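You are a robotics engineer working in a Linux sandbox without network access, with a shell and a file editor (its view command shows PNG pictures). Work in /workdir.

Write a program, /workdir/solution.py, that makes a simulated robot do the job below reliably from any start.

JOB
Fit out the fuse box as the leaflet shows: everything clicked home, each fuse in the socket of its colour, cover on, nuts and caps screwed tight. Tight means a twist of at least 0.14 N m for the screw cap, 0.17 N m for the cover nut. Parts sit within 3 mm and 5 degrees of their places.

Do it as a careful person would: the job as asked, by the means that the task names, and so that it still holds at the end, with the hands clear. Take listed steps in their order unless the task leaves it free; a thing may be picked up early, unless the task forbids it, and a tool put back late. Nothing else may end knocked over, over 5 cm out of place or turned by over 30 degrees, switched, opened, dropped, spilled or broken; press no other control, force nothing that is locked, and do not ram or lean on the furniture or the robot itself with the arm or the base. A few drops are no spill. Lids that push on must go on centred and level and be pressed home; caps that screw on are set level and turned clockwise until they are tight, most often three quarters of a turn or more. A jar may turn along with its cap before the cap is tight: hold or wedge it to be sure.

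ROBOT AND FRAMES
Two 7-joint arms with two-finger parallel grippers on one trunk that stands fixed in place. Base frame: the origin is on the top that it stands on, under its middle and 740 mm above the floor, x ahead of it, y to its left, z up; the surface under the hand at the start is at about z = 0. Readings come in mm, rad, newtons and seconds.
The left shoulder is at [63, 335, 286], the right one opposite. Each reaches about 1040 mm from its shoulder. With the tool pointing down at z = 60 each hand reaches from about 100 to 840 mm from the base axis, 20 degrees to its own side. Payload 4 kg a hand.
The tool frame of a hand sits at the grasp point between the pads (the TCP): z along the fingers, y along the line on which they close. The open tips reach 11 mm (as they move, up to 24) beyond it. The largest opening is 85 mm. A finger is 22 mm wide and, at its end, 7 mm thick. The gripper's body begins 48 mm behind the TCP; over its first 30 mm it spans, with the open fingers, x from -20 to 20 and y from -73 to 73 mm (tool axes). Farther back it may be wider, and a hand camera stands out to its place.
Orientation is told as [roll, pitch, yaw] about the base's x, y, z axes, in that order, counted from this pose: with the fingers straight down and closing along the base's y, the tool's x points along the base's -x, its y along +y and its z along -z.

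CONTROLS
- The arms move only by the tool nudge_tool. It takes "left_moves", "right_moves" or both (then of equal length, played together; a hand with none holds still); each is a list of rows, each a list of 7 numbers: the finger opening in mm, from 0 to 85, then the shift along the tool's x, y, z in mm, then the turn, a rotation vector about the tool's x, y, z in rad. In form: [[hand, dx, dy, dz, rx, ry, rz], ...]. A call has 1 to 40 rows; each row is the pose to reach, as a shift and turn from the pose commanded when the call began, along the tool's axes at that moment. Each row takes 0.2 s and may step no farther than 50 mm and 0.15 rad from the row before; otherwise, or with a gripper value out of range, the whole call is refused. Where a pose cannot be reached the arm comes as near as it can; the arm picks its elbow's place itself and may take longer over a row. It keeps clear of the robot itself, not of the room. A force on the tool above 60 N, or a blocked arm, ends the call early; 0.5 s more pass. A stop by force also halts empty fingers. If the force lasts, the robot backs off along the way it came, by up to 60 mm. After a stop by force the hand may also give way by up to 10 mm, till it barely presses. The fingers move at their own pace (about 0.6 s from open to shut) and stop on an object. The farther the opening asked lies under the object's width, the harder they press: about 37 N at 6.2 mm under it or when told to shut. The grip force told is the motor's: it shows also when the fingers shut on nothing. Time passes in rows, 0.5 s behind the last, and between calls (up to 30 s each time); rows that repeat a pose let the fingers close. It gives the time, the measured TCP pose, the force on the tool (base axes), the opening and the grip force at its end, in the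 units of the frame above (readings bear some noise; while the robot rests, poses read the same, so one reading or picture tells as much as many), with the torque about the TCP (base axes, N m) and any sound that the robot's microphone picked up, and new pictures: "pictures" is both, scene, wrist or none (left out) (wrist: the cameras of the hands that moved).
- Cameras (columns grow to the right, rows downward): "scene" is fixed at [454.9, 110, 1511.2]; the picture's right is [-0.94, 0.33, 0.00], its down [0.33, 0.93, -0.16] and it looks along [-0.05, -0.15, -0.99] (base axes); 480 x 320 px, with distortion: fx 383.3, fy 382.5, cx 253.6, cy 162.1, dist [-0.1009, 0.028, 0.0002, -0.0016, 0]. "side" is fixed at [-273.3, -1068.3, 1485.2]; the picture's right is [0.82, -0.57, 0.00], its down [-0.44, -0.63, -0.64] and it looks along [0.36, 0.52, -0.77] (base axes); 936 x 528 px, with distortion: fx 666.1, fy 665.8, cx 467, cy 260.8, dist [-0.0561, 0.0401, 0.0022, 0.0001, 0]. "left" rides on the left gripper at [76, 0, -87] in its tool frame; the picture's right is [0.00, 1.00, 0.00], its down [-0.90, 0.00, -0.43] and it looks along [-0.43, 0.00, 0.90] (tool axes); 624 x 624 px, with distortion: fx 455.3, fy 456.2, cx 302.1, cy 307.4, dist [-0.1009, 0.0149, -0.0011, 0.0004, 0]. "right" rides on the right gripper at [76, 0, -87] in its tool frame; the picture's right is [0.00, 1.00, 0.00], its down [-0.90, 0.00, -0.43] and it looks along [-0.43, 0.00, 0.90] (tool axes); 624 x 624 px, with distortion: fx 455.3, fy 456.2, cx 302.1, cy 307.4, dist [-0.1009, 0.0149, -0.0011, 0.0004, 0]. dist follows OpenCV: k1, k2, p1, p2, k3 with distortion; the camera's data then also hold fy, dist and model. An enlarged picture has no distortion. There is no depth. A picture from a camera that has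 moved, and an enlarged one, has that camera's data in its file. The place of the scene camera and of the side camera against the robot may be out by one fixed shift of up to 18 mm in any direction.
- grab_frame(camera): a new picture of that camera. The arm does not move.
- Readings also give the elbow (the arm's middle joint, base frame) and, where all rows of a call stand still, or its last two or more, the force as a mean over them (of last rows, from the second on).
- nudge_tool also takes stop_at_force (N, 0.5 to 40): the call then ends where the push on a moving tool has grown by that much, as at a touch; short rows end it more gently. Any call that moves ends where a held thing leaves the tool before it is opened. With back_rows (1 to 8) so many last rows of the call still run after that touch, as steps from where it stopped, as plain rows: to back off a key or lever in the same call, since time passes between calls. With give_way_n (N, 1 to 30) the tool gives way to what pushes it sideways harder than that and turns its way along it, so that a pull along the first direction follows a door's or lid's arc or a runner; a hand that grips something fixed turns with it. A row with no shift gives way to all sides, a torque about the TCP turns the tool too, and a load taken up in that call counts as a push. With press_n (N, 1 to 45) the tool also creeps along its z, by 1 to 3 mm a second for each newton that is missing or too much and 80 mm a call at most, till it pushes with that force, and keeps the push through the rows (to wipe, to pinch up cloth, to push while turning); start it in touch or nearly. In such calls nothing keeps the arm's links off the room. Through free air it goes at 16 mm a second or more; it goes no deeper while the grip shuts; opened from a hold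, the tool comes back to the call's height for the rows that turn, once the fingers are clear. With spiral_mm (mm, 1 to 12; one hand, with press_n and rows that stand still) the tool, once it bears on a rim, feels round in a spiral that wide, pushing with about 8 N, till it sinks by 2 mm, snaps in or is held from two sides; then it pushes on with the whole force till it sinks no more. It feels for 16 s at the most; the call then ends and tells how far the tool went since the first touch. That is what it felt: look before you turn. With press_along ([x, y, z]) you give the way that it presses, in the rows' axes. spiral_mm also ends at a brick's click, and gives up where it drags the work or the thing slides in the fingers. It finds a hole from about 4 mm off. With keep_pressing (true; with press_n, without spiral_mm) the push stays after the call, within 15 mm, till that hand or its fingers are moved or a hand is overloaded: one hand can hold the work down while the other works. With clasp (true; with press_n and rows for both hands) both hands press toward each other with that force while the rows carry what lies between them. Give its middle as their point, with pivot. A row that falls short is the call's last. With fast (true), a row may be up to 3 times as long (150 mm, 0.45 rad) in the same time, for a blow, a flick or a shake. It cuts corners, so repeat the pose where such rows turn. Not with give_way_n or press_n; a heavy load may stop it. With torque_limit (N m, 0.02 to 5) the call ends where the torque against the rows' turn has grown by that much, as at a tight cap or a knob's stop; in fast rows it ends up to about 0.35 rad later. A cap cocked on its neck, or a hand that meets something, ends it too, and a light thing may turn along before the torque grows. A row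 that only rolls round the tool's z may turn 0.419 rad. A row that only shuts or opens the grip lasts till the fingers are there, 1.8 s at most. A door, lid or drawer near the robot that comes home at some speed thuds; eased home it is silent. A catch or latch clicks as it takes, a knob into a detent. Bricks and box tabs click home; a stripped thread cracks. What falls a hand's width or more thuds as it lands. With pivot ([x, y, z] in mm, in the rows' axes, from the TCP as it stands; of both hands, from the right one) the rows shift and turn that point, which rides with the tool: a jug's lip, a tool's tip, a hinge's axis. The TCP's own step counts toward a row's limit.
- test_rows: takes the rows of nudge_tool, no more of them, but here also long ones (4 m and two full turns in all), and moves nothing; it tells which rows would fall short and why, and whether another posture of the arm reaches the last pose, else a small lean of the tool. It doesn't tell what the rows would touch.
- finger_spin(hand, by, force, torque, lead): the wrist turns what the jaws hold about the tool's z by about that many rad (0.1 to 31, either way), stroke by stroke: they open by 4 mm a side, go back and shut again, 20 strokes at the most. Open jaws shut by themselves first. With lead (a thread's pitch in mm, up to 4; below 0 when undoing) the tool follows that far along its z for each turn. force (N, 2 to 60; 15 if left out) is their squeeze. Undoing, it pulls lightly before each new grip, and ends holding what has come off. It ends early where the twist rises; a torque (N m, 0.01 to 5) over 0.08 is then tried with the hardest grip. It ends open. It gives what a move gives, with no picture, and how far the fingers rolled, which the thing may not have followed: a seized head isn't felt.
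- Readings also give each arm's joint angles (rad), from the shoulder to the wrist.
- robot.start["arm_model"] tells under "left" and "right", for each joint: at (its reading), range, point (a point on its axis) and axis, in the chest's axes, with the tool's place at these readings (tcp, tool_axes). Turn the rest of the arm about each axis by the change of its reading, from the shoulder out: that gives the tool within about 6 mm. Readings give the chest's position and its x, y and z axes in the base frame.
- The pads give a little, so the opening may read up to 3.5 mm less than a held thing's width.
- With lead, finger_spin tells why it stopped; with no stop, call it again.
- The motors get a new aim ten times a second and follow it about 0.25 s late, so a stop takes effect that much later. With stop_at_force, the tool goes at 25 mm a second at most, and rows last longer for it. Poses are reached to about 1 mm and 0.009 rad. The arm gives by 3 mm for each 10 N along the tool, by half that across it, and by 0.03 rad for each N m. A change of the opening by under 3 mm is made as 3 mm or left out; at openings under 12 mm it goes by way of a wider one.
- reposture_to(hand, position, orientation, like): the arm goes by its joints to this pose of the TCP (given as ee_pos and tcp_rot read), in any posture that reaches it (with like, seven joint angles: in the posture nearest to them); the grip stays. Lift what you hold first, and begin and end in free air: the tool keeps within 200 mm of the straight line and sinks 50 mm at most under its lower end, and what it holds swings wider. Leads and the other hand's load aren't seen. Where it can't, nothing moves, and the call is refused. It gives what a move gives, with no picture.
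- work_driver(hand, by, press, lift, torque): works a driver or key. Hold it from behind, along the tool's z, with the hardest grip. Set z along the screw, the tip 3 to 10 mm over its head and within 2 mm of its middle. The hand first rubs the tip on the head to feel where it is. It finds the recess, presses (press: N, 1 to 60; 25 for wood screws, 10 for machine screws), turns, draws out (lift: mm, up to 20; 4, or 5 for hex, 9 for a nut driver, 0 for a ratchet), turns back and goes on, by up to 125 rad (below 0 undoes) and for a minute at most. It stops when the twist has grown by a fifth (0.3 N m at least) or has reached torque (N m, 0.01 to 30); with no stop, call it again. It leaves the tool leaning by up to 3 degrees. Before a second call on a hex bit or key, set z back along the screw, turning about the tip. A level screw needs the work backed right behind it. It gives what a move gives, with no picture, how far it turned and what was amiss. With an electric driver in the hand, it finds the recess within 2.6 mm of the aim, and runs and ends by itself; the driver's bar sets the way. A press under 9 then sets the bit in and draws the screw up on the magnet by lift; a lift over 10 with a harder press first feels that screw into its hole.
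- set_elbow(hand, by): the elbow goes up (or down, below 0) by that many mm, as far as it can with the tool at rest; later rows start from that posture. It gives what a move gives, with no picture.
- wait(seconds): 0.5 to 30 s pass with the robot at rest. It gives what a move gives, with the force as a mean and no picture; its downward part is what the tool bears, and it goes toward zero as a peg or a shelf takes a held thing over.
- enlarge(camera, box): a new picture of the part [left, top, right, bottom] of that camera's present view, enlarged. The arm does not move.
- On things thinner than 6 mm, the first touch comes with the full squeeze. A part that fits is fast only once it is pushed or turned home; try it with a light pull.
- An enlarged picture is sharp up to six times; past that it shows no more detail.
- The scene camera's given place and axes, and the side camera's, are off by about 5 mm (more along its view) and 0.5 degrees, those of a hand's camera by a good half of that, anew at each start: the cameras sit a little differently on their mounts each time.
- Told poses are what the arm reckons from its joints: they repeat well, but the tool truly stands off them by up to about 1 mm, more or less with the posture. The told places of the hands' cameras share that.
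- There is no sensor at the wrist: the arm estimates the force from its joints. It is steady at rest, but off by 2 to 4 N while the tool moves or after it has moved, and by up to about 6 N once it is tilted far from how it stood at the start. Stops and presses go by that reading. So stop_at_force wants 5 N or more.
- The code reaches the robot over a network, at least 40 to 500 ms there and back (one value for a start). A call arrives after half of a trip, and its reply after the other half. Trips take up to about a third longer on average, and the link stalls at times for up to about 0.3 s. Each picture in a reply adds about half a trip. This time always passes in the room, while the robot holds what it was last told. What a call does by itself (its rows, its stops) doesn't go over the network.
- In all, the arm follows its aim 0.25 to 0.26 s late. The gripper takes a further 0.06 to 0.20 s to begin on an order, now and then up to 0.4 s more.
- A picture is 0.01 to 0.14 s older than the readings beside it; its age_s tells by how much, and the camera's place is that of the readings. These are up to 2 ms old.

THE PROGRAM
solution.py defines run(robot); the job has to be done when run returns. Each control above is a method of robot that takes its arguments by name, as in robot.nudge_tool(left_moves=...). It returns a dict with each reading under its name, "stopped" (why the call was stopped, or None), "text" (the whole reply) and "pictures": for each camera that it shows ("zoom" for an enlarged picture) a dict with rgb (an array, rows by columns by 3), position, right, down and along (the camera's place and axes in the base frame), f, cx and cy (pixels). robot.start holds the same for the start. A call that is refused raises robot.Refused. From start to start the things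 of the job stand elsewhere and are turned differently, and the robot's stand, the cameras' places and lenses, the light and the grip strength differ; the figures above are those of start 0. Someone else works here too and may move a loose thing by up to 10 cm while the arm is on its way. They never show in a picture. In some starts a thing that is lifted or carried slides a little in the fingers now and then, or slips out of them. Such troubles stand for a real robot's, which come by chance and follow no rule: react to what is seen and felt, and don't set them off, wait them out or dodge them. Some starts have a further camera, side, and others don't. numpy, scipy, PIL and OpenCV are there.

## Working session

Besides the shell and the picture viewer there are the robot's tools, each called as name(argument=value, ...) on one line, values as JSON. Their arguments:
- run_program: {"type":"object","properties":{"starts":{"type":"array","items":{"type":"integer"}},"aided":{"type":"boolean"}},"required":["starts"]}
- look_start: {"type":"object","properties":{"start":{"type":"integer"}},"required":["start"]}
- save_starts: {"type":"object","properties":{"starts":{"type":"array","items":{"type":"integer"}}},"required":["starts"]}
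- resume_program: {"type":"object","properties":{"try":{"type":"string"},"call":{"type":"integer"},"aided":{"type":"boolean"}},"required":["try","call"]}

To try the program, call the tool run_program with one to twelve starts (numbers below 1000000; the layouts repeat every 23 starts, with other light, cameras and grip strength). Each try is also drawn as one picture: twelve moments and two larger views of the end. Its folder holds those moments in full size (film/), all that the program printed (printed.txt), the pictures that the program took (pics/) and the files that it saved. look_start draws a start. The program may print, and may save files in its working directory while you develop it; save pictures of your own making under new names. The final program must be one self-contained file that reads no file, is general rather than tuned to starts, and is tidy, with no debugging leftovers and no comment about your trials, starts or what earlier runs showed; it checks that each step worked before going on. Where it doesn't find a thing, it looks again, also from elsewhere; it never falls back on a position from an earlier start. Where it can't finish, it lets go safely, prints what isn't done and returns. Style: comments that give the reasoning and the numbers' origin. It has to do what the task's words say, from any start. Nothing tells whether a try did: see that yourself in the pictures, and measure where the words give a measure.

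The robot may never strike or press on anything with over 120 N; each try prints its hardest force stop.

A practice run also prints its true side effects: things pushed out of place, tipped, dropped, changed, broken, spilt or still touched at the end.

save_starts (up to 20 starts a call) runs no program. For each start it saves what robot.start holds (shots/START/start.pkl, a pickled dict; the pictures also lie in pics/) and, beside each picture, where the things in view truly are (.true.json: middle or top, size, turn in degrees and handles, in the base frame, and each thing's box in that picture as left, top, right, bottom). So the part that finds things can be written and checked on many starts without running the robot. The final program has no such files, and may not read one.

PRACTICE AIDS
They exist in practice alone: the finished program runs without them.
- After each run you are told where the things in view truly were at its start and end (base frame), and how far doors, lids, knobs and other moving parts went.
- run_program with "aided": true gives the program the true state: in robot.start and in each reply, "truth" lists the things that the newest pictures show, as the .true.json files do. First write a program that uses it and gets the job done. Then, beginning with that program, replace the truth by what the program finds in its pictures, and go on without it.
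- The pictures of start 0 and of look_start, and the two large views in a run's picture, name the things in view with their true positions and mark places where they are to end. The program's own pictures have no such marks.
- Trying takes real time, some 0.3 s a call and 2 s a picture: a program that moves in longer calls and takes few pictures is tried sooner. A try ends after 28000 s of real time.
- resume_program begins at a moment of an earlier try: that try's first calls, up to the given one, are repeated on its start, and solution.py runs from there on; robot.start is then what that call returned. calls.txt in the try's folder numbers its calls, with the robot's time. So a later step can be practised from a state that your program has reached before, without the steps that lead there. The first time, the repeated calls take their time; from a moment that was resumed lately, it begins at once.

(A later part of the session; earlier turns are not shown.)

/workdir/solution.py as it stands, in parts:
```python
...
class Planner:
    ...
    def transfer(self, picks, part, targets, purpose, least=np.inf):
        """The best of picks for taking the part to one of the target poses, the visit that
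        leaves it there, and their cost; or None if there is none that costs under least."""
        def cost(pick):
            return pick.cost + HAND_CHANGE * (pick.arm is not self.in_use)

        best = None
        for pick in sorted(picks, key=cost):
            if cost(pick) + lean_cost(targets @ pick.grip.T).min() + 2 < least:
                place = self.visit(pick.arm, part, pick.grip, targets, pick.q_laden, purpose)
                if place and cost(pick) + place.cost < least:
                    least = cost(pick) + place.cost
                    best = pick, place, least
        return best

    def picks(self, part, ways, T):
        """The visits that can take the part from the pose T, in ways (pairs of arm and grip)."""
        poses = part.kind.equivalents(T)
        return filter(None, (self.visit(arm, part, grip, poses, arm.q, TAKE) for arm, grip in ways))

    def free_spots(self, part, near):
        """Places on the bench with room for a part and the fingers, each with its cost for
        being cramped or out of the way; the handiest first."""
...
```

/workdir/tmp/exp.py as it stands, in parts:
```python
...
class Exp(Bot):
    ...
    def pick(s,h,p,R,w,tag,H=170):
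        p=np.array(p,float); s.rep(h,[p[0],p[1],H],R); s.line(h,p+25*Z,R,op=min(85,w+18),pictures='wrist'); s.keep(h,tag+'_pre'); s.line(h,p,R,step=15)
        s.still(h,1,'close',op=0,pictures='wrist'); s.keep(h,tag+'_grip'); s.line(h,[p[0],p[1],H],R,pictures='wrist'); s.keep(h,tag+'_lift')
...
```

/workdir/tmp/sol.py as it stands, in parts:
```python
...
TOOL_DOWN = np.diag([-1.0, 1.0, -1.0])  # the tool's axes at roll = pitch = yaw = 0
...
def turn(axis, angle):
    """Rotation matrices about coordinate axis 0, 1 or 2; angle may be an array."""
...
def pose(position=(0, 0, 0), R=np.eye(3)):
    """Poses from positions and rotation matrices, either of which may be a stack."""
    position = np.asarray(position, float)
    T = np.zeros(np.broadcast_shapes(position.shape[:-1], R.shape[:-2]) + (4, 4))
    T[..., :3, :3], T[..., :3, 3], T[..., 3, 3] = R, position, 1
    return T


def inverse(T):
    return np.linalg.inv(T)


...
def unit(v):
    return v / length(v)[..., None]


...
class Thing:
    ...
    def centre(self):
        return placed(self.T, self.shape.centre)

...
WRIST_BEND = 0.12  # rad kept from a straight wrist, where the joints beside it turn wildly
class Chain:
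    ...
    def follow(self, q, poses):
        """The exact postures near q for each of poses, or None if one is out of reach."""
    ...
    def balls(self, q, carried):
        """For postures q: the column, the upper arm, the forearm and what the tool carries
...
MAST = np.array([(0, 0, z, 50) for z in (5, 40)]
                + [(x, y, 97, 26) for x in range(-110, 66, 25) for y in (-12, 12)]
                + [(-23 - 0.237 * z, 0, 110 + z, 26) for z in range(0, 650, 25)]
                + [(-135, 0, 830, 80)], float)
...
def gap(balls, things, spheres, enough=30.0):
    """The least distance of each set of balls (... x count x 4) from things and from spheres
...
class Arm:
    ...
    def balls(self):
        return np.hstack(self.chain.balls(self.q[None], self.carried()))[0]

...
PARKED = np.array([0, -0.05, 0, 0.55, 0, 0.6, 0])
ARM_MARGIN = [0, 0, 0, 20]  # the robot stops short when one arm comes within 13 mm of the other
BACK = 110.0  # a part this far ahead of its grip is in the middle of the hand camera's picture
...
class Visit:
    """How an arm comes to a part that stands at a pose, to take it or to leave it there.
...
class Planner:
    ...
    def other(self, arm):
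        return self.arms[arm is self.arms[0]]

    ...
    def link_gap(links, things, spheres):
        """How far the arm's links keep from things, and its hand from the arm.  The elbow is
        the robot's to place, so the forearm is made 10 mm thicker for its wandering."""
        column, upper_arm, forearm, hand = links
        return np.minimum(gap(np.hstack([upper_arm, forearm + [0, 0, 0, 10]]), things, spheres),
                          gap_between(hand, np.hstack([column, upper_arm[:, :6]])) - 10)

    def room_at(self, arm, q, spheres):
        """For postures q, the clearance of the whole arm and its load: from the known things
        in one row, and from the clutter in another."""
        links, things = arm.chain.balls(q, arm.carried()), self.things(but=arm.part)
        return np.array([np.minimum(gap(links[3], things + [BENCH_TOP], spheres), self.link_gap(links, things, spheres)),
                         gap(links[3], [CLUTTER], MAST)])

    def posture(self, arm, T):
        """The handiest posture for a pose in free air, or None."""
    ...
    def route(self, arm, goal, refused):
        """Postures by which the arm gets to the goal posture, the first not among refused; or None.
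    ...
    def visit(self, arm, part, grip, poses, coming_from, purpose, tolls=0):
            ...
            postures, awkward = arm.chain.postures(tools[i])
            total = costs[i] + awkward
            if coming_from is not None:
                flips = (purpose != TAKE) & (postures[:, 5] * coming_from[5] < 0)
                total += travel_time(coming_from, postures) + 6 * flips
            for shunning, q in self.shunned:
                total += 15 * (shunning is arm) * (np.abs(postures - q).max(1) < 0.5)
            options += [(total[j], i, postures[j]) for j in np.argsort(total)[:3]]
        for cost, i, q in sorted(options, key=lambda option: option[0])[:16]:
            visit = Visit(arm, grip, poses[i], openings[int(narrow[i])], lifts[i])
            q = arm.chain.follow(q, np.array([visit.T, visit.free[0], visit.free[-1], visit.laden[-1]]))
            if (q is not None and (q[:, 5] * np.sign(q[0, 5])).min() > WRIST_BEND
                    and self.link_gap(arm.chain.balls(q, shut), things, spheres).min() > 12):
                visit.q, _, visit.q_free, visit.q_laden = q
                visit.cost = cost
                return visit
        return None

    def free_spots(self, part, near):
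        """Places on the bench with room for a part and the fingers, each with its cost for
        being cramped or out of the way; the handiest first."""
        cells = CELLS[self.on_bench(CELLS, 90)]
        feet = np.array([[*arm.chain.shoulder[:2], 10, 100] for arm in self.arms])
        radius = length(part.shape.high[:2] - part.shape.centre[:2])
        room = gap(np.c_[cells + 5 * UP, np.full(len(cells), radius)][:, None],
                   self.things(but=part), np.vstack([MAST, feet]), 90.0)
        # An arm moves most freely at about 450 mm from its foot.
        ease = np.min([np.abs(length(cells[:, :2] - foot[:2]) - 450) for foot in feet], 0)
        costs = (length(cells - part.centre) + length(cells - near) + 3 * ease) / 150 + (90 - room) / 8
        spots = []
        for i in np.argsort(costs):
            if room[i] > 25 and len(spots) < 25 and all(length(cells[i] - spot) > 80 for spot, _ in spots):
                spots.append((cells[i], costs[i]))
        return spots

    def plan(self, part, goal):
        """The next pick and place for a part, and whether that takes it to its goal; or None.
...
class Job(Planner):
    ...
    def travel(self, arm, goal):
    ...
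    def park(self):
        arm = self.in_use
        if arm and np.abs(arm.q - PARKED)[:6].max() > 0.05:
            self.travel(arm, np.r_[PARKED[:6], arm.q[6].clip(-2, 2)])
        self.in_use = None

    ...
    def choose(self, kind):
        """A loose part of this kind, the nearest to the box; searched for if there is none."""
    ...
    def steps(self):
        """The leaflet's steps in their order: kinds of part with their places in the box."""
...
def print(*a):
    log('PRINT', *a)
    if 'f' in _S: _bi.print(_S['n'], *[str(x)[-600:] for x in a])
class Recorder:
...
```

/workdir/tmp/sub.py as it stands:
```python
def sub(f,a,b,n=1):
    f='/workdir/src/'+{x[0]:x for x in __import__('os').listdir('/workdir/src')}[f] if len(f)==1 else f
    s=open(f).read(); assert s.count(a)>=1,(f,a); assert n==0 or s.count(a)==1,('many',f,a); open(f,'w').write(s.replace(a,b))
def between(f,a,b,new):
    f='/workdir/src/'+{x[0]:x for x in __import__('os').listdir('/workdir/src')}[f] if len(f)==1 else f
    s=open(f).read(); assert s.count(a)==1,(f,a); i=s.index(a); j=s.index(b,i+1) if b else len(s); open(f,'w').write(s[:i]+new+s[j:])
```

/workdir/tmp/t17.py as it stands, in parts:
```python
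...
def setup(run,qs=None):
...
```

```bash
cd /workdir; cat tmp/build.sh; cat tmp/dev.py; cat tmp/t22.py; cat tmp/t17.py; cat tmp/t24.py; ls runs | tail -20
```

```text
#!/bin/bash
# build.sh [flags]: dev build -> tmp/sol.py
cd /workdir; { cat src/[a-z]_*.py tmp/dev.py; echo "SKIP_SCREWING = SURVEY_ONLY = False"; for f in "$@"; do echo "$f = True"; done; } > tmp/sol.py


# ---- dev ----
import pickle as _pk, time as _tm, traceback as _tb
np.set_printoptions(precision=2, suppress=True, linewidth=200, legacy='1.25')
_S = dict(t=0.0, n=0, t0=_tm.time())
import builtins as _bi
def log(*a):
    _bi.print('%4d %6.1f' % (_S['n'], _S['t']), *a, file=_S.get('f'), flush=True)
def print(*a):
    log('PRINT', *a)
    if 'f' in _S: _bi.print(_S['n'], *[str(x)[-600:] for x in a])
class Recorder:
    def __init__(s, robot):
        s.r = robot; s.start = robot.start; s.Refused = robot.Refused; _S['f'] = open('log.txt', 'w'); s.f = open('record.pkl', 'wb'); s.keep('start', {}, robot.start)
    def keep(s, name, k, reply):
        if isinstance(reply, dict):
            reply = dict(reply); reply['pictures'] = {c: {**p, 'rgb': cv2.imencode('.png', p['rgb'])[1]} for c, p in (reply.get('pictures') or {}).items()}
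        _pk.dump((name, k, reply), s.f); s.f.flush()
    def __getattr__(s, name):
        def call(**k):
            _S['n'] += 1
            try: reply = getattr(s.r, name)(**k)
            except s.r.Refused as e:
                s.keep(name, k, str(e)); raise
            s.keep(name, k, reply); _S['t'] = reply.get('time_s', _S['t'])
            odd = reply.get('stopped') and 'as much as was asked' not in reply['stopped']
            if odd or 'thud' in str(reply.get('heard')) or 'crack' in str(reply.get('heard')): log('   !!', name, reply.get('stopped'), reply.get('heard'))
            return reply
        return call
_run, _fit = run, Job.fit
def _fit2(job, kind, goal):
    log('STEP', kind, 'real %.0f' % (_tm.time() - _S['t0']))
    if not any(p.installed for p in job.parts) and type(job.robot).__name__ == 'Recorder':
        _pk.dump((job.box, [(p.kind.name, p.T, p.quality) for p in job.parts], job.socket_colours), open('layout.pkl', 'wb'))
        log('SURVEY', len(job.parts), 'missing', [k.name for k in job.missing()], 'colours', job.socket_colours, 'least q %.2f' % min(p.quality for p in job.parts))
    if SURVEY_ONLY: return False
    ok = _fit(job, kind, goal)
    if not ok and type(job.robot).__name__ == 'Recorder':
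        try:
            arm = job.in_use or job.arms[1]; keep = arm.camera.mount, arm.box; log('EXTRA'); job.calibrate(arm); arm.camera.mount, arm.box = keep
        except Exception as e: log('extra failed', e)
    return ok
Job.fit = _fit2
def run(robot):
    _S.update(t=0.0, n=0, t0=_tm.time())
    try: _run(Recorder(robot) if type(robot).__name__ not in ('Fake', 'Replay') else robot)
    except Exception: print(_tb.format_exc())
    print('END sim %.0f' % _S['t'], 'real %.0f' % (_tm.time() - _S['t0']))
from t17 import *
import builtins
def trial(run,verbose=False):
    r,j=setup(run)
    sol.fit_edges=lambda v,s,T,*a,**k:(T,1.); sol.colour_match=lambda *a:(1,1,1); sol.SKIP_SCREWING=True
    V=type('V',(),dict(taken_by=lambda s,t:0))(); j.picture=lambda arm:V; Arm.picture=lambda *a:V; j.look_closely=lambda a,p:None; j.press_home=lambda arm,k,home:arm.move(home) or True
    def search(enough,count):
        for p in j.parts: p.doubted=False
    j.search=search
    take=j.take; n=[0]
    def take2(part,pick): r.width=pick.grip.width; n[0]+=1; take(part,pick)
    j.take=take2; out=[]; t=time.time()
    sol.log=lambda *a:print(*a) if verbose and 'plan' in a[0] or a[0]=='PRINT' else 0
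    for k,g in j.steps():
        n[0]=0; ok=j.fit(k,g); out.append(str(n[0]) if ok else 'X')
        if not ok: print('FAILED',k); break
    j.park(); print(run,''.join(out),'sim %.0f legs %d cpu %.0f'%(r.t,r.legs,time.time()-t),flush=True)
if __name__=='__main__':
    for run in sys.argv[1:]: trial(run,len(sys.argv)==2)
from fake import *
def setup(run,qs=None):
    from rec import load
    rec=load(run); box,parts,cols=pickle.load(open(f'/workdir/runs/{run}/layout.pkl','rb'))
    from rec import pic
    st=dict(rec[0][2]); st['pictures']={c:pic(st,c) for c in st['pictures']}
    r=Fake(st); j=r.job=Job(r); K={k.name:k for k in KINDS}
    j.box=box; j.furniture=furniture(box); j.parts=[Part(K[n],T,q) for n,T,q in parts]; j.socket_colours=cols
    for a in j.arms: a.box=box; r.q[a.hand]=PARKED.copy()
    for a in j.arms: a._read(r.reply()); a.aim=a.T
    return r,j
if __name__=='__main__':
    r,j=setup('018_start20'); k,g=j.steps()[0]; p=j.choose(k); pick,place,final=j.plan(p,g); arm=pick.arm
    print(p.centre,pick.q,pick.q_free,pick.free[-1][:3,3]); sp=j.spheres(arm)
    q=np.linspace(arm.q,pick.q_free,12); print(j.room_at(arm,q,sp).round(),arm.chain.tool(q)[:,:3,3].round().T)
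    print([j.route(arm,pick.q_free,[]) is not None for _ in range(3)])
from t17 import *
r,j=setup('018_start20'); k,g=j.steps()[3]; p=j.choose(k)
for arm in j.arms:
  for gr in [x for x in k.grips if x.fits][:1]:
    for P in k.equivalents(g):
        T=P@gr.T; shut=hand_balls(gr.width,3); sp=j.spheres[arm]
        print(arm.hand,T[:2,0].round(),'hand gap',[gap(balls_at(raised(T,h),shut[shut[:,3]>4]),j.things(but=p),sp).round() for h in (0,50,110)])
        Q,aw=arm.chain.postures(T)
        for i in np.argsort(aw)[:40:3]:
            q=arm.chain.follow(Q[i],np.array([T,raised(T,110)]))
            if q is not None:
                L=arm.chain.balls(q,shut); print('   ',aw[i].round(1),q[0],'mast',gap(np.hstack(L[1:3]),[],MAST).round(),'arm',gap(np.hstack(L[1:3]),[],sp[len(MAST):]).round(),'self',gap_between(L[3],np.hstack([L[0],L[1][:,:6]])).round())
014_start1
015_start1
016_start1
017_start0
017_start10
017_start11
017_start2
017_start3
017_start4
017_start5
017_start6
017_start7
017_start8
017_start9
018_start1
018_start11
018_start20
018_start5
018_start6
018_start8
```

```bash
cd /workdir; bash tmp/build.sh; cd tmp; python t24.py; cat t13.py; grep -n "fell short\|!!" ../runs/018_start1/log.txt ../runs/018_start11/log.txt | head -20
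```

```text
left [1. 0.] hand gap [-4.0, -2.0, -7.0]
    0.0 [ 1.38  1.   -0.    1.08  0.    1.06 -1.39] mast [30. 30.] arm [-1.  3.] self [341. 346.]
    2.8 [ 1.21  1.04 -0.41  1.07  0.39  1.1  -1.61] mast [30. 30.] arm [-1.  3.] self [341. 346.]
    2.8 [ 1.21  1.04 -0.4   1.07 -2.75 -1.1   1.53] mast [30. 30.] arm [-1.  3.] self [341. 346.]
    4.2 [ 1.14  1.09 -0.6   1.07 -2.56 -1.14  1.43] mast [30. 30.] arm [-1.  3.] self [340. 345.]
    5.6 [ 1.71  1.1   0.79  1.1  -0.75  1.21 -0.97] mast [30. 30.] arm [-3.  3.] self [337. 343.]
    7.0 [ 1.03  1.2  -0.96  1.06  0.92  1.28 -1.87] mast [30. 30.] arm [-1.  3.] self [338. 343.]
    7.0 [ 1.77  1.16  0.97  1.1   2.23 -1.29  2.24] mast [12. 30.] arm [-6.  0.] self [336. 341.]
    8.4 [ 1.82  1.22  1.15  1.11 -1.06  1.38 -0.84] mast [-8. 12.] arm [-8. -2.] self [334. 339.]
    8.8 [-1.62 -1.03 -2.74  1.07 -0.39  1.11 -1.13] mast [30. 30.] arm [-1.  3.] self [340. 346.]
    9.0 [ 1.48  1.    0.21  1.09  2.94 -1.07  1.87] mast [30. 30.] arm [-1.  3.] self [340. 346.]
    9.8 [ 1.85  1.29  1.31  1.11  1.93 -1.47  2.34] mast [-24.  -3.] arm [-10.  -4.] self [333. 336.]
    10.2 [-2.05 -1.07  2.54  1.1  -2.56 -1.13  1.45] mast [30. 30.] arm [-1.  3.] self [338. 344.]
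    10.2 [-1.54 -1.07 -2.54  1.07  2.57 -1.16  2.11] mast [30. 30.] arm [-1.  3.] self [340. 345.]
    11.2 [ 1.87  1.37  1.47  1.11  1.79 -1.58  2.37] mast [-34. -13.] arm [-11.  -5.] self [331. 330.]
left [-1. -0.] hand gap [-37.0, -34.0, -37.0]
    0.0 [ 1.38  1.   -0.    1.08  0.    1.06  1.75] mast [30. 30.] arm [-1.  3.] self [341. 346.]
    2.8 [ 1.21  1.05 -0.41  1.07  0.39  1.1   1.53] mast [30. 30.] arm [-1.  3.] self [341. 346.]
    2.8 [ 1.21  1.04 -0.4   1.07 -2.75 -1.1  -1.61] mast [30. 30.] arm [-1.  3.] self [341. 346.]
    4.2 [ 1.14  1.09 -0.6   1.06 -2.56 -1.14 -1.71] mast [30. 30.] arm [-1.  3.] self [340. 345.]
    5.6 [ 1.71  1.1   0.79  1.1  -0.75  1.21  2.17] mast [30. 30.] arm [-3.  3.] self [337. 336.]
    7.0 [ 1.03  1.2  -0.96  1.06  0.92  1.28  1.27] mast [30. 30.] arm [-1.  3.] self [338. 343.]
    7.0 [ 1.77  1.16  0.97  1.1   2.23 -1.29 -0.9 ] mast [12. 30.] arm [-6.  0.] self [336. 331.]
    8.4 [ 1.82  1.22  1.15  1.11 -1.06  1.38  2.3 ] mast [-8. 12.] arm [-8. -2.] self [334. 325.]
    8.8 [-1.62 -1.03 -2.74  1.07 -0.39  1.11  2.01] mast [30. 30.] arm [-1.  3.] self [340. 344.]
    9.0 [ 1.48  1.    0.21  1.09  2.94 -1.07 -1.27] mast [30. 30.] arm [-1.  3.] self [340. 345.]
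    9.8 [ 1.85  1.29  1.31  1.11  1.93 -1.47 -0.8 ] mast [-24.  -3.] arm [-10.  -4.] self [332. 319.]
    10.2 [-2.05 -1.07  2.54  1.1  -2.56 -1.13 -1.69] mast [30. 30.] arm [-1.  3.] self [338. 344.]
    10.2 [-1.54 -1.07 -2.54  1.07  2.57 -1.16 -1.03] mast [30. 30.] arm [-1.  3.] self [340. 341.]
    11.2 [ 1.87  1.37  1.47  1.11  1.79 -1.58 -0.77] mast [-34. -13.] arm [-11.  -5.] self [326. 312.]
right [1. 0.] hand gap [7.0, 30.0, 30.0]
right [-1. -0.] hand gap [7.0, 30.0, 30.0]
from vw import *
def gaps(run,i,h):
    rec=load(run); C={x:Chain(rec[0][2],x) for x in HANDS}; r=rec[i][2]; o=[x for x in HANDS if x!=h][0]
    L={x:C[x].balls(np.array([r[x+'_joint angles']]),hand_balls(r[x+'_opening'])) for x in HANDS}
    names=['col','upper','fore','hand']; out=[]
    for a,na in zip(L[h],names):
        for b,nb in [(MAST[None],'mast')]+[(b,'o_'+n) for b,n in zip(L[o],names)]+([(L[h][0],'col')] if na in('hand','fore') else []):
            d=length(a[0,:,None,:3]-b[0,None,:,:3])-a[0,:,None,3]-b[0,None,:,3]; i_,j_=np.unravel_index(d.argmin(),d.shape)
            if d.min()<90: out.append('%s-%s %.0f %s %s'%(na,nb,d.min(),hand_balls(r[h+'_opening'])[i_].round() if na=='hand' else i_,b[0,j_].round()))
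    print(run,i,np.array(r[h+'_joint angles']),out)
if __name__=='__main__':
    gaps('018_start1',73,'right');gaps('018_start1',74,'right');gaps('018_start11',89,'right');gaps('018_start11',90,'right')
../runs/018_start1/log.txt:44:  74  196.3 PRINT grommet: the right hand fell short of its aim (None)
../runs/018_start1/log.txt:45:  75  197.1 PRINT grommet: the right hand fell short of its aim (None)
../runs/018_start1/log.txt:46:  76  197.8 PRINT grommet: the right hand fell short of its aim (None)
../runs/018_start1/log.txt:47:  77  198.6 PRINT grommet: the right hand fell short of its aim (None)
../runs/018_start1/log.txt:48:  78  199.3 PRINT grommet: the right hand fell short of its aim (None)
../runs/018_start1/log.txt:49:  79  200.1 PRINT grommet: the right hand fell short of its aim (None)
../runs/018_start1/log.txt:50:  80  200.9 PRINT grommet: the right hand fell short of its aim (None)
../runs/018_start1/log.txt:51:  81  201.7 PRINT grommet: the right hand fell short of its aim (None)
../runs/018_start1/log.txt:52:  82  202.4 PRINT grommet: the right hand fell short of its aim (None)
../runs/018_start1/log.txt:53:  83  203.2 PRINT grommet: the right hand fell short of its aim (None)
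../runs/018_start1/log.txt:54:  84  204.0 PRINT grommet: the right hand fell short of its aim (None)
../runs/018_start1/log.txt:55:  85  204.7 PRINT grommet: the right hand fell short of its aim (None)
../runs/018_start1/log.txt:56:  86  205.5 PRINT grommet: the right hand fell short of its aim (None)
../runs/018_start1/log.txt:57:  87  206.2 PRINT grommet: the right hand fell short of its aim (None)
../runs/018_start1/log.txt:58:  88  207.0 PRINT grommet: the right hand fell short of its aim (None)
../runs/018_start1/log.txt:59:  89  207.8 PRINT grommet: the right hand fell short of its aim (None)
../runs/018_start11/log.txt:54:  90  211.5 PRINT grommet: the right hand fell short of its aim (None)
../runs/018_start11/log.txt:55:  91  212.5 PRINT grommet: the right hand fell short of its aim (None)
../runs/018_start11/log.txt:56:  92  213.5 PRINT grommet: the right hand fell short of its aim (None)
../runs/018_start11/log.txt:57:  93  214.4 PRINT grommet: the right hand fell short of its aim (None)
```

```bash
cd /workdir; cp solution.py tmp/solution_018.py; cat tmp/sol.py > solution.py; cat >> solution.py <<'EOF'

def run(robot):
    job = Job(Recorder(robot)); L, R = job.arms
    waiting = sorted(job.arms, key=lambda arm: -abs(arm.T[1, 3]))
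    for job.in_use in waiting * 2:
        with contextlib.suppress(Trouble): job.park()
    # left over the earth bar's place, high up
    def tool(x, y, z, yaw): return pose((x, y, z), turn(2, yaw) @ TOOL_DOWN)
    T = tool(260, -260, 250, np.pi)
    job.furniture = []
    q = job.posture(L, T); print(q)
    job.travel(L, q)
    def test(arm, targets):
        rows = []
        for T in targets:
            way = inverse(arm.aim) @ T
            rows.append([30, *way[:3, 3].tolist(), *Rotation.from_matrix(way[:3, :3]).as_rotvec().tolist()])
        return job.robot.test_rows(**{arm.hand + "_moves": rows})["text"]
    u = unit(np.array([63 - 175, -335 + 288]))
    for yaw in (np.pi, np.pi - 1.57):
      for z in (130, 25):
        for d in (-30, -10, 0, 10, 20, 30):
            p = np.array([175, -288]) + d * u
            print(yaw, z, d, test(L, [tool(260, -260, z, yaw), tool(*p, z, yaw)])[:400])
    job.park()
    q = job.posture(R, tool(330, -288, 250, np.pi)); job.travel(R, q)
    for x in (260, 230, 200, 175):
        print("right", x, test(R, [tool(330, -288, 25, np.pi), tool(x, -288, 25, np.pi)])[:600])
EOF
```

```text
(no output)
```

run_program(starts=[20])

```text
start 20: the program ran to its end; ended at 50 s after 39 calls; force stops 0; side effects: none; picture: runs/019_start20/film.png
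truly, at the start (base frame, mm): bottle fuse middle [309.0, -629.0, 25.0], turned -88.0 degrees; bottle fuse middle [139.0, -403.0, 25.0], turned 10.0 degrees; bottle fuse middle [-32.0, -379.0, 25.0], turned 62.0 degrees; bottle fuse middle [382.0, -471.0, 25.0], turned -90.0 degrees; fuse box cover middle [271.0, 212.0, 35.0], turned -71.0 degrees; screw cap middle [358.0, -362.0, 17.0], turned 176.0 degrees; screw cap middle [517.0, -461.0, 17.0], turned 93.0 degrees; screw cap middle [225.0, -673.0, 17.0], turned 146.0 degrees; screw cap middle [226.0, -546.0, 17.0], turned -84.0 degrees; main switch middle [127.0, -509.0, 38.0], turned -90.0 degrees; earth-leakage breaker middle [227.0, -419.0, 18.0], turned 166.0 degrees; staircase timer middle [133.0, -682.0, 18.0], turned 109.0 degrees; bell transformer middle [400.0, -678.0, 18.0], turned 158.0 degrees; neutral bar middle [-33.0, -541.0, 7.0], turned -154.0 degrees; earth bar middle [-29.0, -256.0, 7.0], turned 119.0 degrees; cable grommet middle [-100.0, -71.0, 13.0], turned 165.0 degrees
truly, at the end (base frame, mm): bottle fuse middle [309.0, -629.0, 25.0], turned -88.0 degrees; bottle fuse middle [139.0, -403.0, 25.0], turned 10.0 degrees; bottle fuse middle [-32.0, -379.0, 25.0], turned 62.0 degrees; bottle fuse middle [382.0, -471.0, 25.0], turned -90.0 degrees; fuse box cover middle [271.0, 212.0, 35.0], turned -71.0 degrees; screw cap middle [358.0, -362.0, 17.0], turned 176.0 degrees; screw cap middle [517.0, -461.0, 17.0], turned 93.0 degrees; screw cap middle [225.0, -673.0, 17.0], turned 146.0 degrees; screw cap middle [226.0, -546.0, 17.0], turned -84.0 degrees; main switch middle [127.0, -509.0, 38.0], turned -90.0 degrees; earth-leakage breaker middle [227.0, -419.0, 18.0], turned 166.0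 degrees; staircase timer middle [133.0, -682.0, 18.0], turned 109.0 degrees; bell transformer middle [400.0, -678.0, 18.0], turned 158.0 degrees; neutral bar middle [-33.0, -541.0, 7.0], turned -154.0 degrees; earth bar middle [-29.0, -256.0, 7.0], turned 119.0 degrees; cable grommet middle [-100.0, -71.0, 13.0], turned 165.0 degrees
aches the last pose from here; it does with the tool turned by [-0.524, 0.0, 0.0] rad about the base axes)
24 1.571592653589793 130 20 left hand would fall short: row 2 (row 2: the arm would meet the robot's body; short by 26.0 mm and 0.0 rad; no clear posture reaches the last pose from here)
25 1.571592653589793 130 30 left hand would fall short: row 2 (row 2: the arm would meet the robot's body; short by 36.0 mm and 0.0 rad; no clear posture reaches the last pose from here)
26 1.571592653589793 25 -30 every row is in reach
27 1.571592653589793 25 -10 every row is in reach
28 1.571592653589793 25 0 left hand would fall short: row 2 (row 2: the arm would meet the robot's body; short by 6.0 mm and 0.0 rad; no clear posture reaches the last pose from here; it does with the tool turned by [-0.262, 0.0, 0.0] rad about the base axes)
29 1.571592653589793 25 10 left hand would fall short: row 2 (row 2: the arm would meet the robot's body; short by 16.0 mm and 0.0 rad; no clear posture reaches the last pose from here; it does with the tool turned by [-0.524, 0.0, 0.0] rad about the base axes)
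30 1.571592653589793 25 20 left hand would fall short: row 2 (row 2: the arm would meet the robot's body; short by 26.0 mm and 0.0 rad; no clear posture reaches the last pose from here)
31 1.571592653589793 25 30 left hand would fall short: row 2 (row 2: the arm would meet the robot's body; short by 36.0 mm and 0.0 rad; no clear posture reaches the last pose from here)
36 right 260 right hand would fall short: row 2 (row 2: joint 4 at its end (1 is at the shoulder); short by 34.0 mm and 0.0 rad; no clear posture reaches the last pose from here; it does with the tool turned by [-0.262, 0.0, 0.0] rad about the base axes)
37 right 230 right hand would fall short: row 2 (row 2: joint 4 at its end (1 is at the shoulder); short by 64.0 mm and 0.0 rad; no clear posture reaches the last pose from here; it does with the tool turned by [-0.192, 0.192, 0.0] rad about the base axes)
38 right 200 right hand would fall short: row 2 (row 2: joint 4 at its end (1 is at the shoulder); short by 95.0 mm and 0.0 rad; no clear posture reaches the last pose from here; it does with the tool turned by [-0.524, 0.0, 0.0] rad about the base axes)
39 right 175 right hand would fall short: row 2 (row 2: joint 4 at its end (1 is at the shoulder); short by 118.0 mm and 0.0 rad; no clear posture reaches the last pose from here; it does with the tool turned by [-0.367, 0.367, 0.0] rad about the base axes)
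```

```bash
cd /workdir; cut -c1-330 runs/019_start20/log.txt | head -28
```

```text
   5   12.7 PRINT [ 1.24  0.82 -0.    0.79  0.    1.53 -1.24]
   8   24.4 PRINT 3.141592653589793 130 -30 every row is in reach
   9   24.4 PRINT 3.141592653589793 130 -10 every row is in reach
  10   24.4 PRINT 3.141592653589793 130 0 every row is in reach
  11   24.4 PRINT 3.141592653589793 130 10 every row is in reach
  12   24.4 PRINT 3.141592653589793 130 20 left hand would fall short: row 2 (row 2: the arm would meet the other arm; short by 6.0 mm and 0.0 rad; no clear posture reaches the last pose from here; it does with the tool turned by [-0.262, 0.0, 0.0] rad about the base axes)
  13   24.4 PRINT 3.141592653589793 130 30 left hand would fall short: row 2 (row 2: the arm would meet the other arm; short by 16.0 mm and 0.0 rad; no clear posture reaches the last pose from here; it does with the tool turned by [-0.192, 0.192, 0.0] rad about the base axes)
  14   24.4 PRINT 3.141592653589793 25 -30 every row is in reach
  15   24.4 PRINT 3.141592653589793 25 -10 every row is in reach
  16   24.4 PRINT 3.141592653589793 25 0 every row is in reach
  17   24.4 PRINT 3.141592653589793 25 10 every row is in reach
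  18   24.4 PRINT 3.141592653589793 25 20 left hand would fall short: row 2 (row 2: the arm would meet the robot's body; short by 11.0 mm and 0.0 rad; no clear posture reaches the last pose from here; it does with the tool turned by [-0.262, 0.0, 0.0] rad about the base axes)
  19   24.4 PRINT 3.141592653589793 25 30 left hand would fall short: row 2 (row 2: the arm would meet the robot's body; short by 20.0 mm and 0.0 rad; no clear posture reaches the last pose from here; it does with the tool turned by [-0.192, 0.192, 0.0] rad about the base axes)
  20   24.4 PRINT 1.571592653589793 130 -30 every row is in reach
  21   24.4 PRINT 1.571592653589793 130 -10 every row is in reach
  22   24.4 PRINT 1.571592653589793 130 0 left hand would fall short: row 2 (row 2: the arm would meet the robot's body; short by 6.0 mm and 0.0 rad; no clear posture reaches the last pose from here; it does with the tool turned by [-0.262, 0.0, 0.0] rad about the base axes)
  23   24.4 PRINT 1.571592653589793 130 10 left hand would fall short: row 2 (row 2: the arm would meet the robot's body; short by 16.0 mm and 0.0 rad; no clear posture reaches the last pose from here; it does with the tool turned by [-0.524, 0.0, 0.0] rad about the base axes)
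  24   24.4 PRINT 1.571592653589793 130 20 left hand would fall short: row 2 (row 2: the arm would meet the robot's body; short by 26.0 mm and 0.0 rad; no clear posture reaches the last pose from here)
  25   24.4 PRINT 1.571592653589793 130 30 left hand would fall short: row 2 (row 2: the arm would meet the robot's body; short by 36.0 mm and 0.0 rad; no clear posture reaches the last pose from here)
  26   24.4 PRINT 1.571592653589793 25 -30 every row is in reach
  27   24.4 PRINT 1.571592653589793 25 -10 every row is in reach
  28   24.4 PRINT 1.571592653589793 25 0 left hand would fall short: row 2 (row 2: the arm would meet the robot's body; short by 6.0 mm and 0.0 rad; no clear posture reaches the last pose from here; it does with the tool turned by [-0.262, 0.0, 0.0] rad about the base axes)
  29   24.4 PRINT 1.571592653589793 25 10 left hand would fall short: row 2 (row 2: the arm would meet the robot's body; short by 16.0 mm and 0.0 rad; no clear posture reaches the last pose from here; it does with the tool turned by [-0.524, 0.0, 0.0] rad about the base axes)
  30   24.4 PRINT 1.571592653589793 25 20 left hand would fall short: row 2 (row 2: the arm would meet the robot's body; short by 26.0 mm and 0.0 rad; no clear posture reaches the last pose from here)
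  31   24.4 PRINT 1.571592653589793 25 30 left hand would fall short: row 2 (row 2: the arm would meet the robot's body; short by 36.0 mm and 0.0 rad; no clear posture reaches the last pose from here)
  36   47.9 PRINT right 260 right hand would fall short: row 2 (row 2: joint 4 at its end (1 is at the shoulder); short by 34.0 mm and 0.0 rad; no clear posture reaches the last pose from here; it does with the tool turned by [-0.262, 0.0, 0.0] rad about the base axes)
  37   47.9 PRINT right 230 right hand would fall short: row 2 (row 2: joint 4 at its end (1 is at the shoulder); short by 64.0 mm and 0.0 rad; no clear posture reaches the last pose from here; it does with the tool turned by [-0.192, 0.192, 0.0] rad about the base axes)
  38   47.9 PRINT right 200 right hand would fall short: row 2 (row 2: joint 4 at its end (1 is at the shoulder); short by 95.0 mm and 0.0 rad; no clear posture reaches the last pose from here; it does with the tool turned by [-0.524, 0.0, 0.0] rad about the base axes)
```

```bash
cd /workdir; cat tmp/sub.py; cat > tmp/e1.py <<'EOF'
from sub import *
sub('h','ARM_MARGIN = [0, 0, 0, 20]  # the robot stops short when one arm comes within 13 mm of the other',
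 'ARM_MARGIN = [0, 0, 0, 10]  # the robot stops short when one arm comes about this near to the other')
sub('h','''        the robot's to place, so the forearm is made 10 mm thicker for its wandering."""
        column, upper_arm, forearm, hand = links
        return np.minimum(gap(np.hstack([upper_arm, forearm + [0, 0, 0, 10]]), things, spheres),''',
'''        the robot's to place, so it is made 15 mm thicker for its wandering."""
        column, upper_arm, forearm, hand = links
        thicker = np.outer(np.r_[np.linspace(0, 15, 10), np.linspace(15, 0, 8)], [0, 0, 0, 1])
        return np.minimum(gap(np.hstack([upper_arm, forearm]) + thicker, things, spheres),''')
between('h','        for cost, i, q in sorted(options','    def free_spots','''        best = None
        for cost, i, q in sorted(options, key=lambda option: option[0])[:16]:
            if best and best.cost <= cost:
                break
            visit = Visit(arm, grip, poses[i], openings[int(narrow[i])], lifts[i])
            q = arm.chain.follow(q, np.array([visit.T, visit.free[0], visit.free[-1], visit.laden[-1]]))
            if q is None or (q[:, 5] * np.sign(q[0, 5])).min() < WRIST_BEND:
                continue
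            link_room = self.link_gap(arm.chain.balls(q, shut), things, spheres).min()
            visit.q, _, visit.q_free, visit.q_laden = q
            visit.cost = cost + 0.7 * max(25 - link_room, 0)
            if link_room > 5 and not (best and best.cost <= visit.cost):
                best = visit
        return best

''')
EOF
cd tmp; python e1.py; cd ..; bash tmp/build.sh; cd tmp; time python t22.py 018_start20
```

```text
def sub(f,a,b,n=1):
    f='/workdir/src/'+{x[0]:x for x in __import__('os').listdir('/workdir/src')}[f] if len(f)==1 else f
    s=open(f).read(); assert s.count(a)>=1,(f,a); assert n==0 or s.count(a)==1,('many',f,a); open(f,'w').write(s.replace(a,b))
def between(f,a,b,new):
    f='/workdir/src/'+{x[0]:x for x in __import__('os').listdir('/workdir/src')}[f] if len(f)==1 else f
    s=open(f).read(); assert s.count(a)==1,(f,a); i=s.index(a); j=s.index(b,i+1) if b else len(s); open(f,'w').write(s[:i]+new+s[j:])
  plan left final lean 0 0 opening 41.0 cost 5.5 16.0
PRINT grommet: the left arm finds no clear way
  plan left final lean 0 0 opening 41.0 cost 5.5 14.9
PRINT grommet: the left arm finds no clear way
  plan left final lean 0 0 opening 41.0 cost 5.5 13.3
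PRINT grommet: the left arm finds no clear way
  plan left final lean 0 0 opening 41.0 cost 5.5 13.0
PRINT grommet: the left arm finds no clear way
  plan left final lean 0 0 opening 41.0 cost 7.4 17.2
  plan left [ -20. -140.    0.] lean 15 15 opening 41.0 cost 5.0 10.2
  plan left final lean 0 0 opening 41.0 cost 2.2 4.0
  plan left final lean 0 0 opening 41.0 cost 12.7 15.8
PRINT grommet: the left arm finds no clear way
  plan left final lean 0 0 opening 41.0 cost 13.6 15.8
PRINT grommet: the left arm finds no clear way
  plan left final lean 0 0 opening 41.0 cost 13.6 15.4
PRINT grommet: the left arm finds no clear way
  plan left final lean 0 0 opening 41.0 cost 13.6 16.6
PRINT grommet: the left hand fell short of its aim (None)
  plan left final lean 0 0 opening 41.0 cost 10.8 19.0
PRINT grommet: the left arm finds no clear way
  plan left final lean 0 0 opening 41.0 cost 12.9 18.9
PRINT grommet: the left arm finds no clear way
  plan left final lean 0 0 opening 41.0 cost 13.0 23.1
  plan right [500. 260.   0.] lean 60 30 opening 80.0 cost 33.6 49.4
PRINT earth bar: the right arm finds no clear way
  plan right [500. 260.   0.] lean 60 30 opening 80.0 cost 32.8 48.8
PRINT earth bar: the right arm finds no clear way
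  plan left [507. 271.   7.] lean 15 15 opening 80.0 cost 10.6 53.6
  plan left [ -80. -220.    0.] lean 30 60 opening 80.0 cost 6.8 53.1
PRINT earth bar: the left arm finds no clear way
PRINT earth bar: the left arm finds no clear way
PRINT earth bar: the left arm finds no clear way
PRINT earth bar: the left arm finds no clear way
PRINT earth bar: the left arm finds no clear way
PRINT earth bar: the left arm finds no clear way
PRINT earth bar: the left arm finds no clear way
PRINT earth bar: the left arm finds no clear way
  plan left [ -20. -120.    0.] lean 30 30 opening 80.0 cost 15.3 34.0
PRINT earth bar: the left arm finds no clear way
FAILED earth barTraceback (most recent call last):
  File "/workdir/tmp/t22.py", line 19, in <module>
    for run in sys.argv[1:]: trial(run,len(sys.argv)==2)
                             ~~~~~^^^^^^^^^^^^^^^^^^^^^^
  File "/workdir/tmp/t22.py", line 17, in trial
    j.park(); print(run,''.join(out),'sim %.0f legs %d cpu %.0f'%(r.t,r.legs,time.time()-t),flush=True)
    ~~~~~~^^
  File "/workdir/tmp/sol.py", line 1456, in park
    self.travel(arm, np.r_[PARKED[:6], arm.q[6].clip(-2, 2)])
    ~~~~~~~~~~~^^^^^^^^^^^^^^^^^^^^^^^^^^^^^^^^^^^^^^^^^^^^^^
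  File "/workdir/tmp/sol.py", line 1451, in travel
    raise Trouble(f"the {arm.hand} arm finds no clear way")
sol.Trouble: the left arm finds no clear way

real	4m14.900s
user	4m15.287s
sys	0m0.172s
```

```bash
cd /workdir/tmp; cat fake.py; cat > t25.py <<'EOF'
from t17 import *
r,j=setup('018_start20')
for p in j.parts: print(p.kind,p.centre.round(),round(p.T[2,2],1))
k,g=j.steps()[0]; p=j.choose(k); pick,place,final=j.plan(p,g); arm=pick.arm
sp=np.vstack([MAST, j.other(arm).balls() + ARM_MARGIN])
print(p.centre,'pick',pick.q_free,pick.T[:3,0],j.room_at(arm,pick.q_free[None],sp).T,'place',place.q_laden,place.T[:3,0],j.room_at(arm,place.q_laden[None],sp).T)
print([j.route(arm,pick.q_free,[]) is not None for _ in range(3)])
arm.q=pick.q_laden
print([j.route(arm,place.q_laden,[]) is not None for _ in range(3)])
q=np.linspace(arm.q,place.q_laden,12); print(j.room_at(arm,q,sp).round(),arm.chain.tool(q)[:,:3,3].round().T)
EOF
python t25.py
```

```text
"""Kinematic stand-in for the robot, with perfect sight: tests planner and control flow."""
import sys,pickle,time
sys.path.insert(0,'/workdir/tmp')
import sol
from sol import *
from builtins import print
class Refused(Exception): pass
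class Fake:
    offline=True; Refused=Refused
    def __init__(s,start):
        s.start=start; s.C={h:Chain(start,h) for h in HANDS}; s.q={h:np.array(start[h+'_joint angles']) for h in HANDS}
        s.op={h:85. for h in HANDS}; s.t=0; s.job=None; s.width=0; s.legs=0
    def reply(s,**k):
        r=dict(stopped=None,time_s=s.t,**k); sol._S['t']=s.t; sol._S['n']+=1
        for h in HANDS:
            T=s.C[h].tool(s.q[h]); r.update({h+'_ee_pos':T[:3,3].tolist(),h+'_tcp_rot':Rotation.from_matrix(T[:3,:3]@TOOL_DOWN).as_euler('xyz').tolist(),h+'_joint angles':s.q[h].tolist(),h+'_opening':s.op[h],h+'_force':[0,0,0]})
        return r
    def reposture_to(s,hand,position,orientation,like):
        s.t+=travel_time(s.q[hand],np.array(like)); s.q[hand]=np.array(like); s.legs+=1; return s.reply()
    def nudge_tool(s,left_moves=None,right_moves=None,**k):
        h='left' if left_moves else 'right'; rows=np.array(left_moves or right_moves); T0=s.C[h].tool(s.q[h])
        assert len(rows)<=40 and length(np.diff(np.vstack([np.zeros(3),rows[:,1:4]]),axis=0)).max()<=50
        for r in rows:
            T=T0@pose(r[1:4],Rotation.from_rotvec(r[4:]).as_matrix()); old=sol.LIMIT_MARGIN; sol.LIMIT_MARGIN=0.0
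            q=s.C[h].follow(s.q[h],T[None]); sol.LIMIT_MARGIN=old
            if q is not None: s.q[h]=q[0]
        s.op[h]=rows[-1,0] or s.width; s.t+=0.5+0.2*len(rows); return s.reply()
    def grab_frame(s,camera):
        p=dict(s.start['pictures'][camera]); arm=s.job.arms[camera=='right']; T=s.C[camera].tool(s.q[camera])@arm.camera_pose
        p.update(position=T[:3,3],right=T[:3,0],down=T[:3,1],along=T[:3,2]); return s.reply(pictures={camera:p})
if __name__=='__main__':
    r=Fake(pickle.load(open('/workdir/shots/1/start.pkl','rb'))); t=time.time(); j=r.job=Job(r); print(len(j.lookouts),time.time()-t)
    B=pose((323,16,0),turn(2,-np.pi/2)); sol.find_box=lambda v:B; sol.fit_edges=lambda v,s,T,*a,**k:(T,1.); sol.find_parts=lambda *a:[]
    j.get_to_know(); print(r.t,r.legs,time.time()-t)
cap [ 358. -360.   17.] 1.0
nut [164.  27.   6.] 1.0
red fuse [ 140. -403.   25.] 1.0
earth bar [ -29. -256.    7.] -0.0
grommet [  22. -104.   13.] 1.0
grommet [-101.  -72.   13.] 1.0
nut [  62. -155.    6.] 1.0
grommet [-95. 105.  13.] 1.0
timer [ 133. -680.   18.] -0.0
bell transformer [ 400. -676.   18.] -0.0
main switch [ 127. -507.   38.] 1.0
cap [ 517. -460.   17.] 1.0
yellow fuse [ 382. -470.   25.] 1.0
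green fuse [ 309. -627.   25.] 1.0
neutral bar [ -33. -539.    7.] 0.0
cap [ 225. -671.   17.] 1.0
blue fuse [ -32. -378.   25.] 1.0
cover [271. 214.  35.] 1.0
earth-leakage breaker [ 227. -417.   18.] 0.0
cap [ 226. -544.   17.] 1.0
[  21.66 -103.71   13.  ] pick [ 1.66  0.49 -0.    1.79  0.    0.86  0.7 ] [-0.71 -0.71 -0.  ] [[21.57 21.57]] place [ 1.18  0.57 -0.    1.57  0.    1.    2.22] [-0.97  0.26  0.  ] [[29.61 30.  ]]
[False, False, False]
[True, True, True]
[[22. 30. 30. 30. 30. 30. 30. 30. 30. 30. 30. 30.]
 [22. 30. 30. 30. 30. 30. 30. 30. 30. 30. 30. 30.]] [[  22.   40.   59.   78.   98.  118.  139.  160.  181.  202.  223.  245.]
 [-104. -110. -116. -121. -125. -129. -131. -132. -132. -132. -130. -127.]
 [ 143.  144.  146.  147.  149.  150.  152.  153.  155.  156.  158.  159.]]
```

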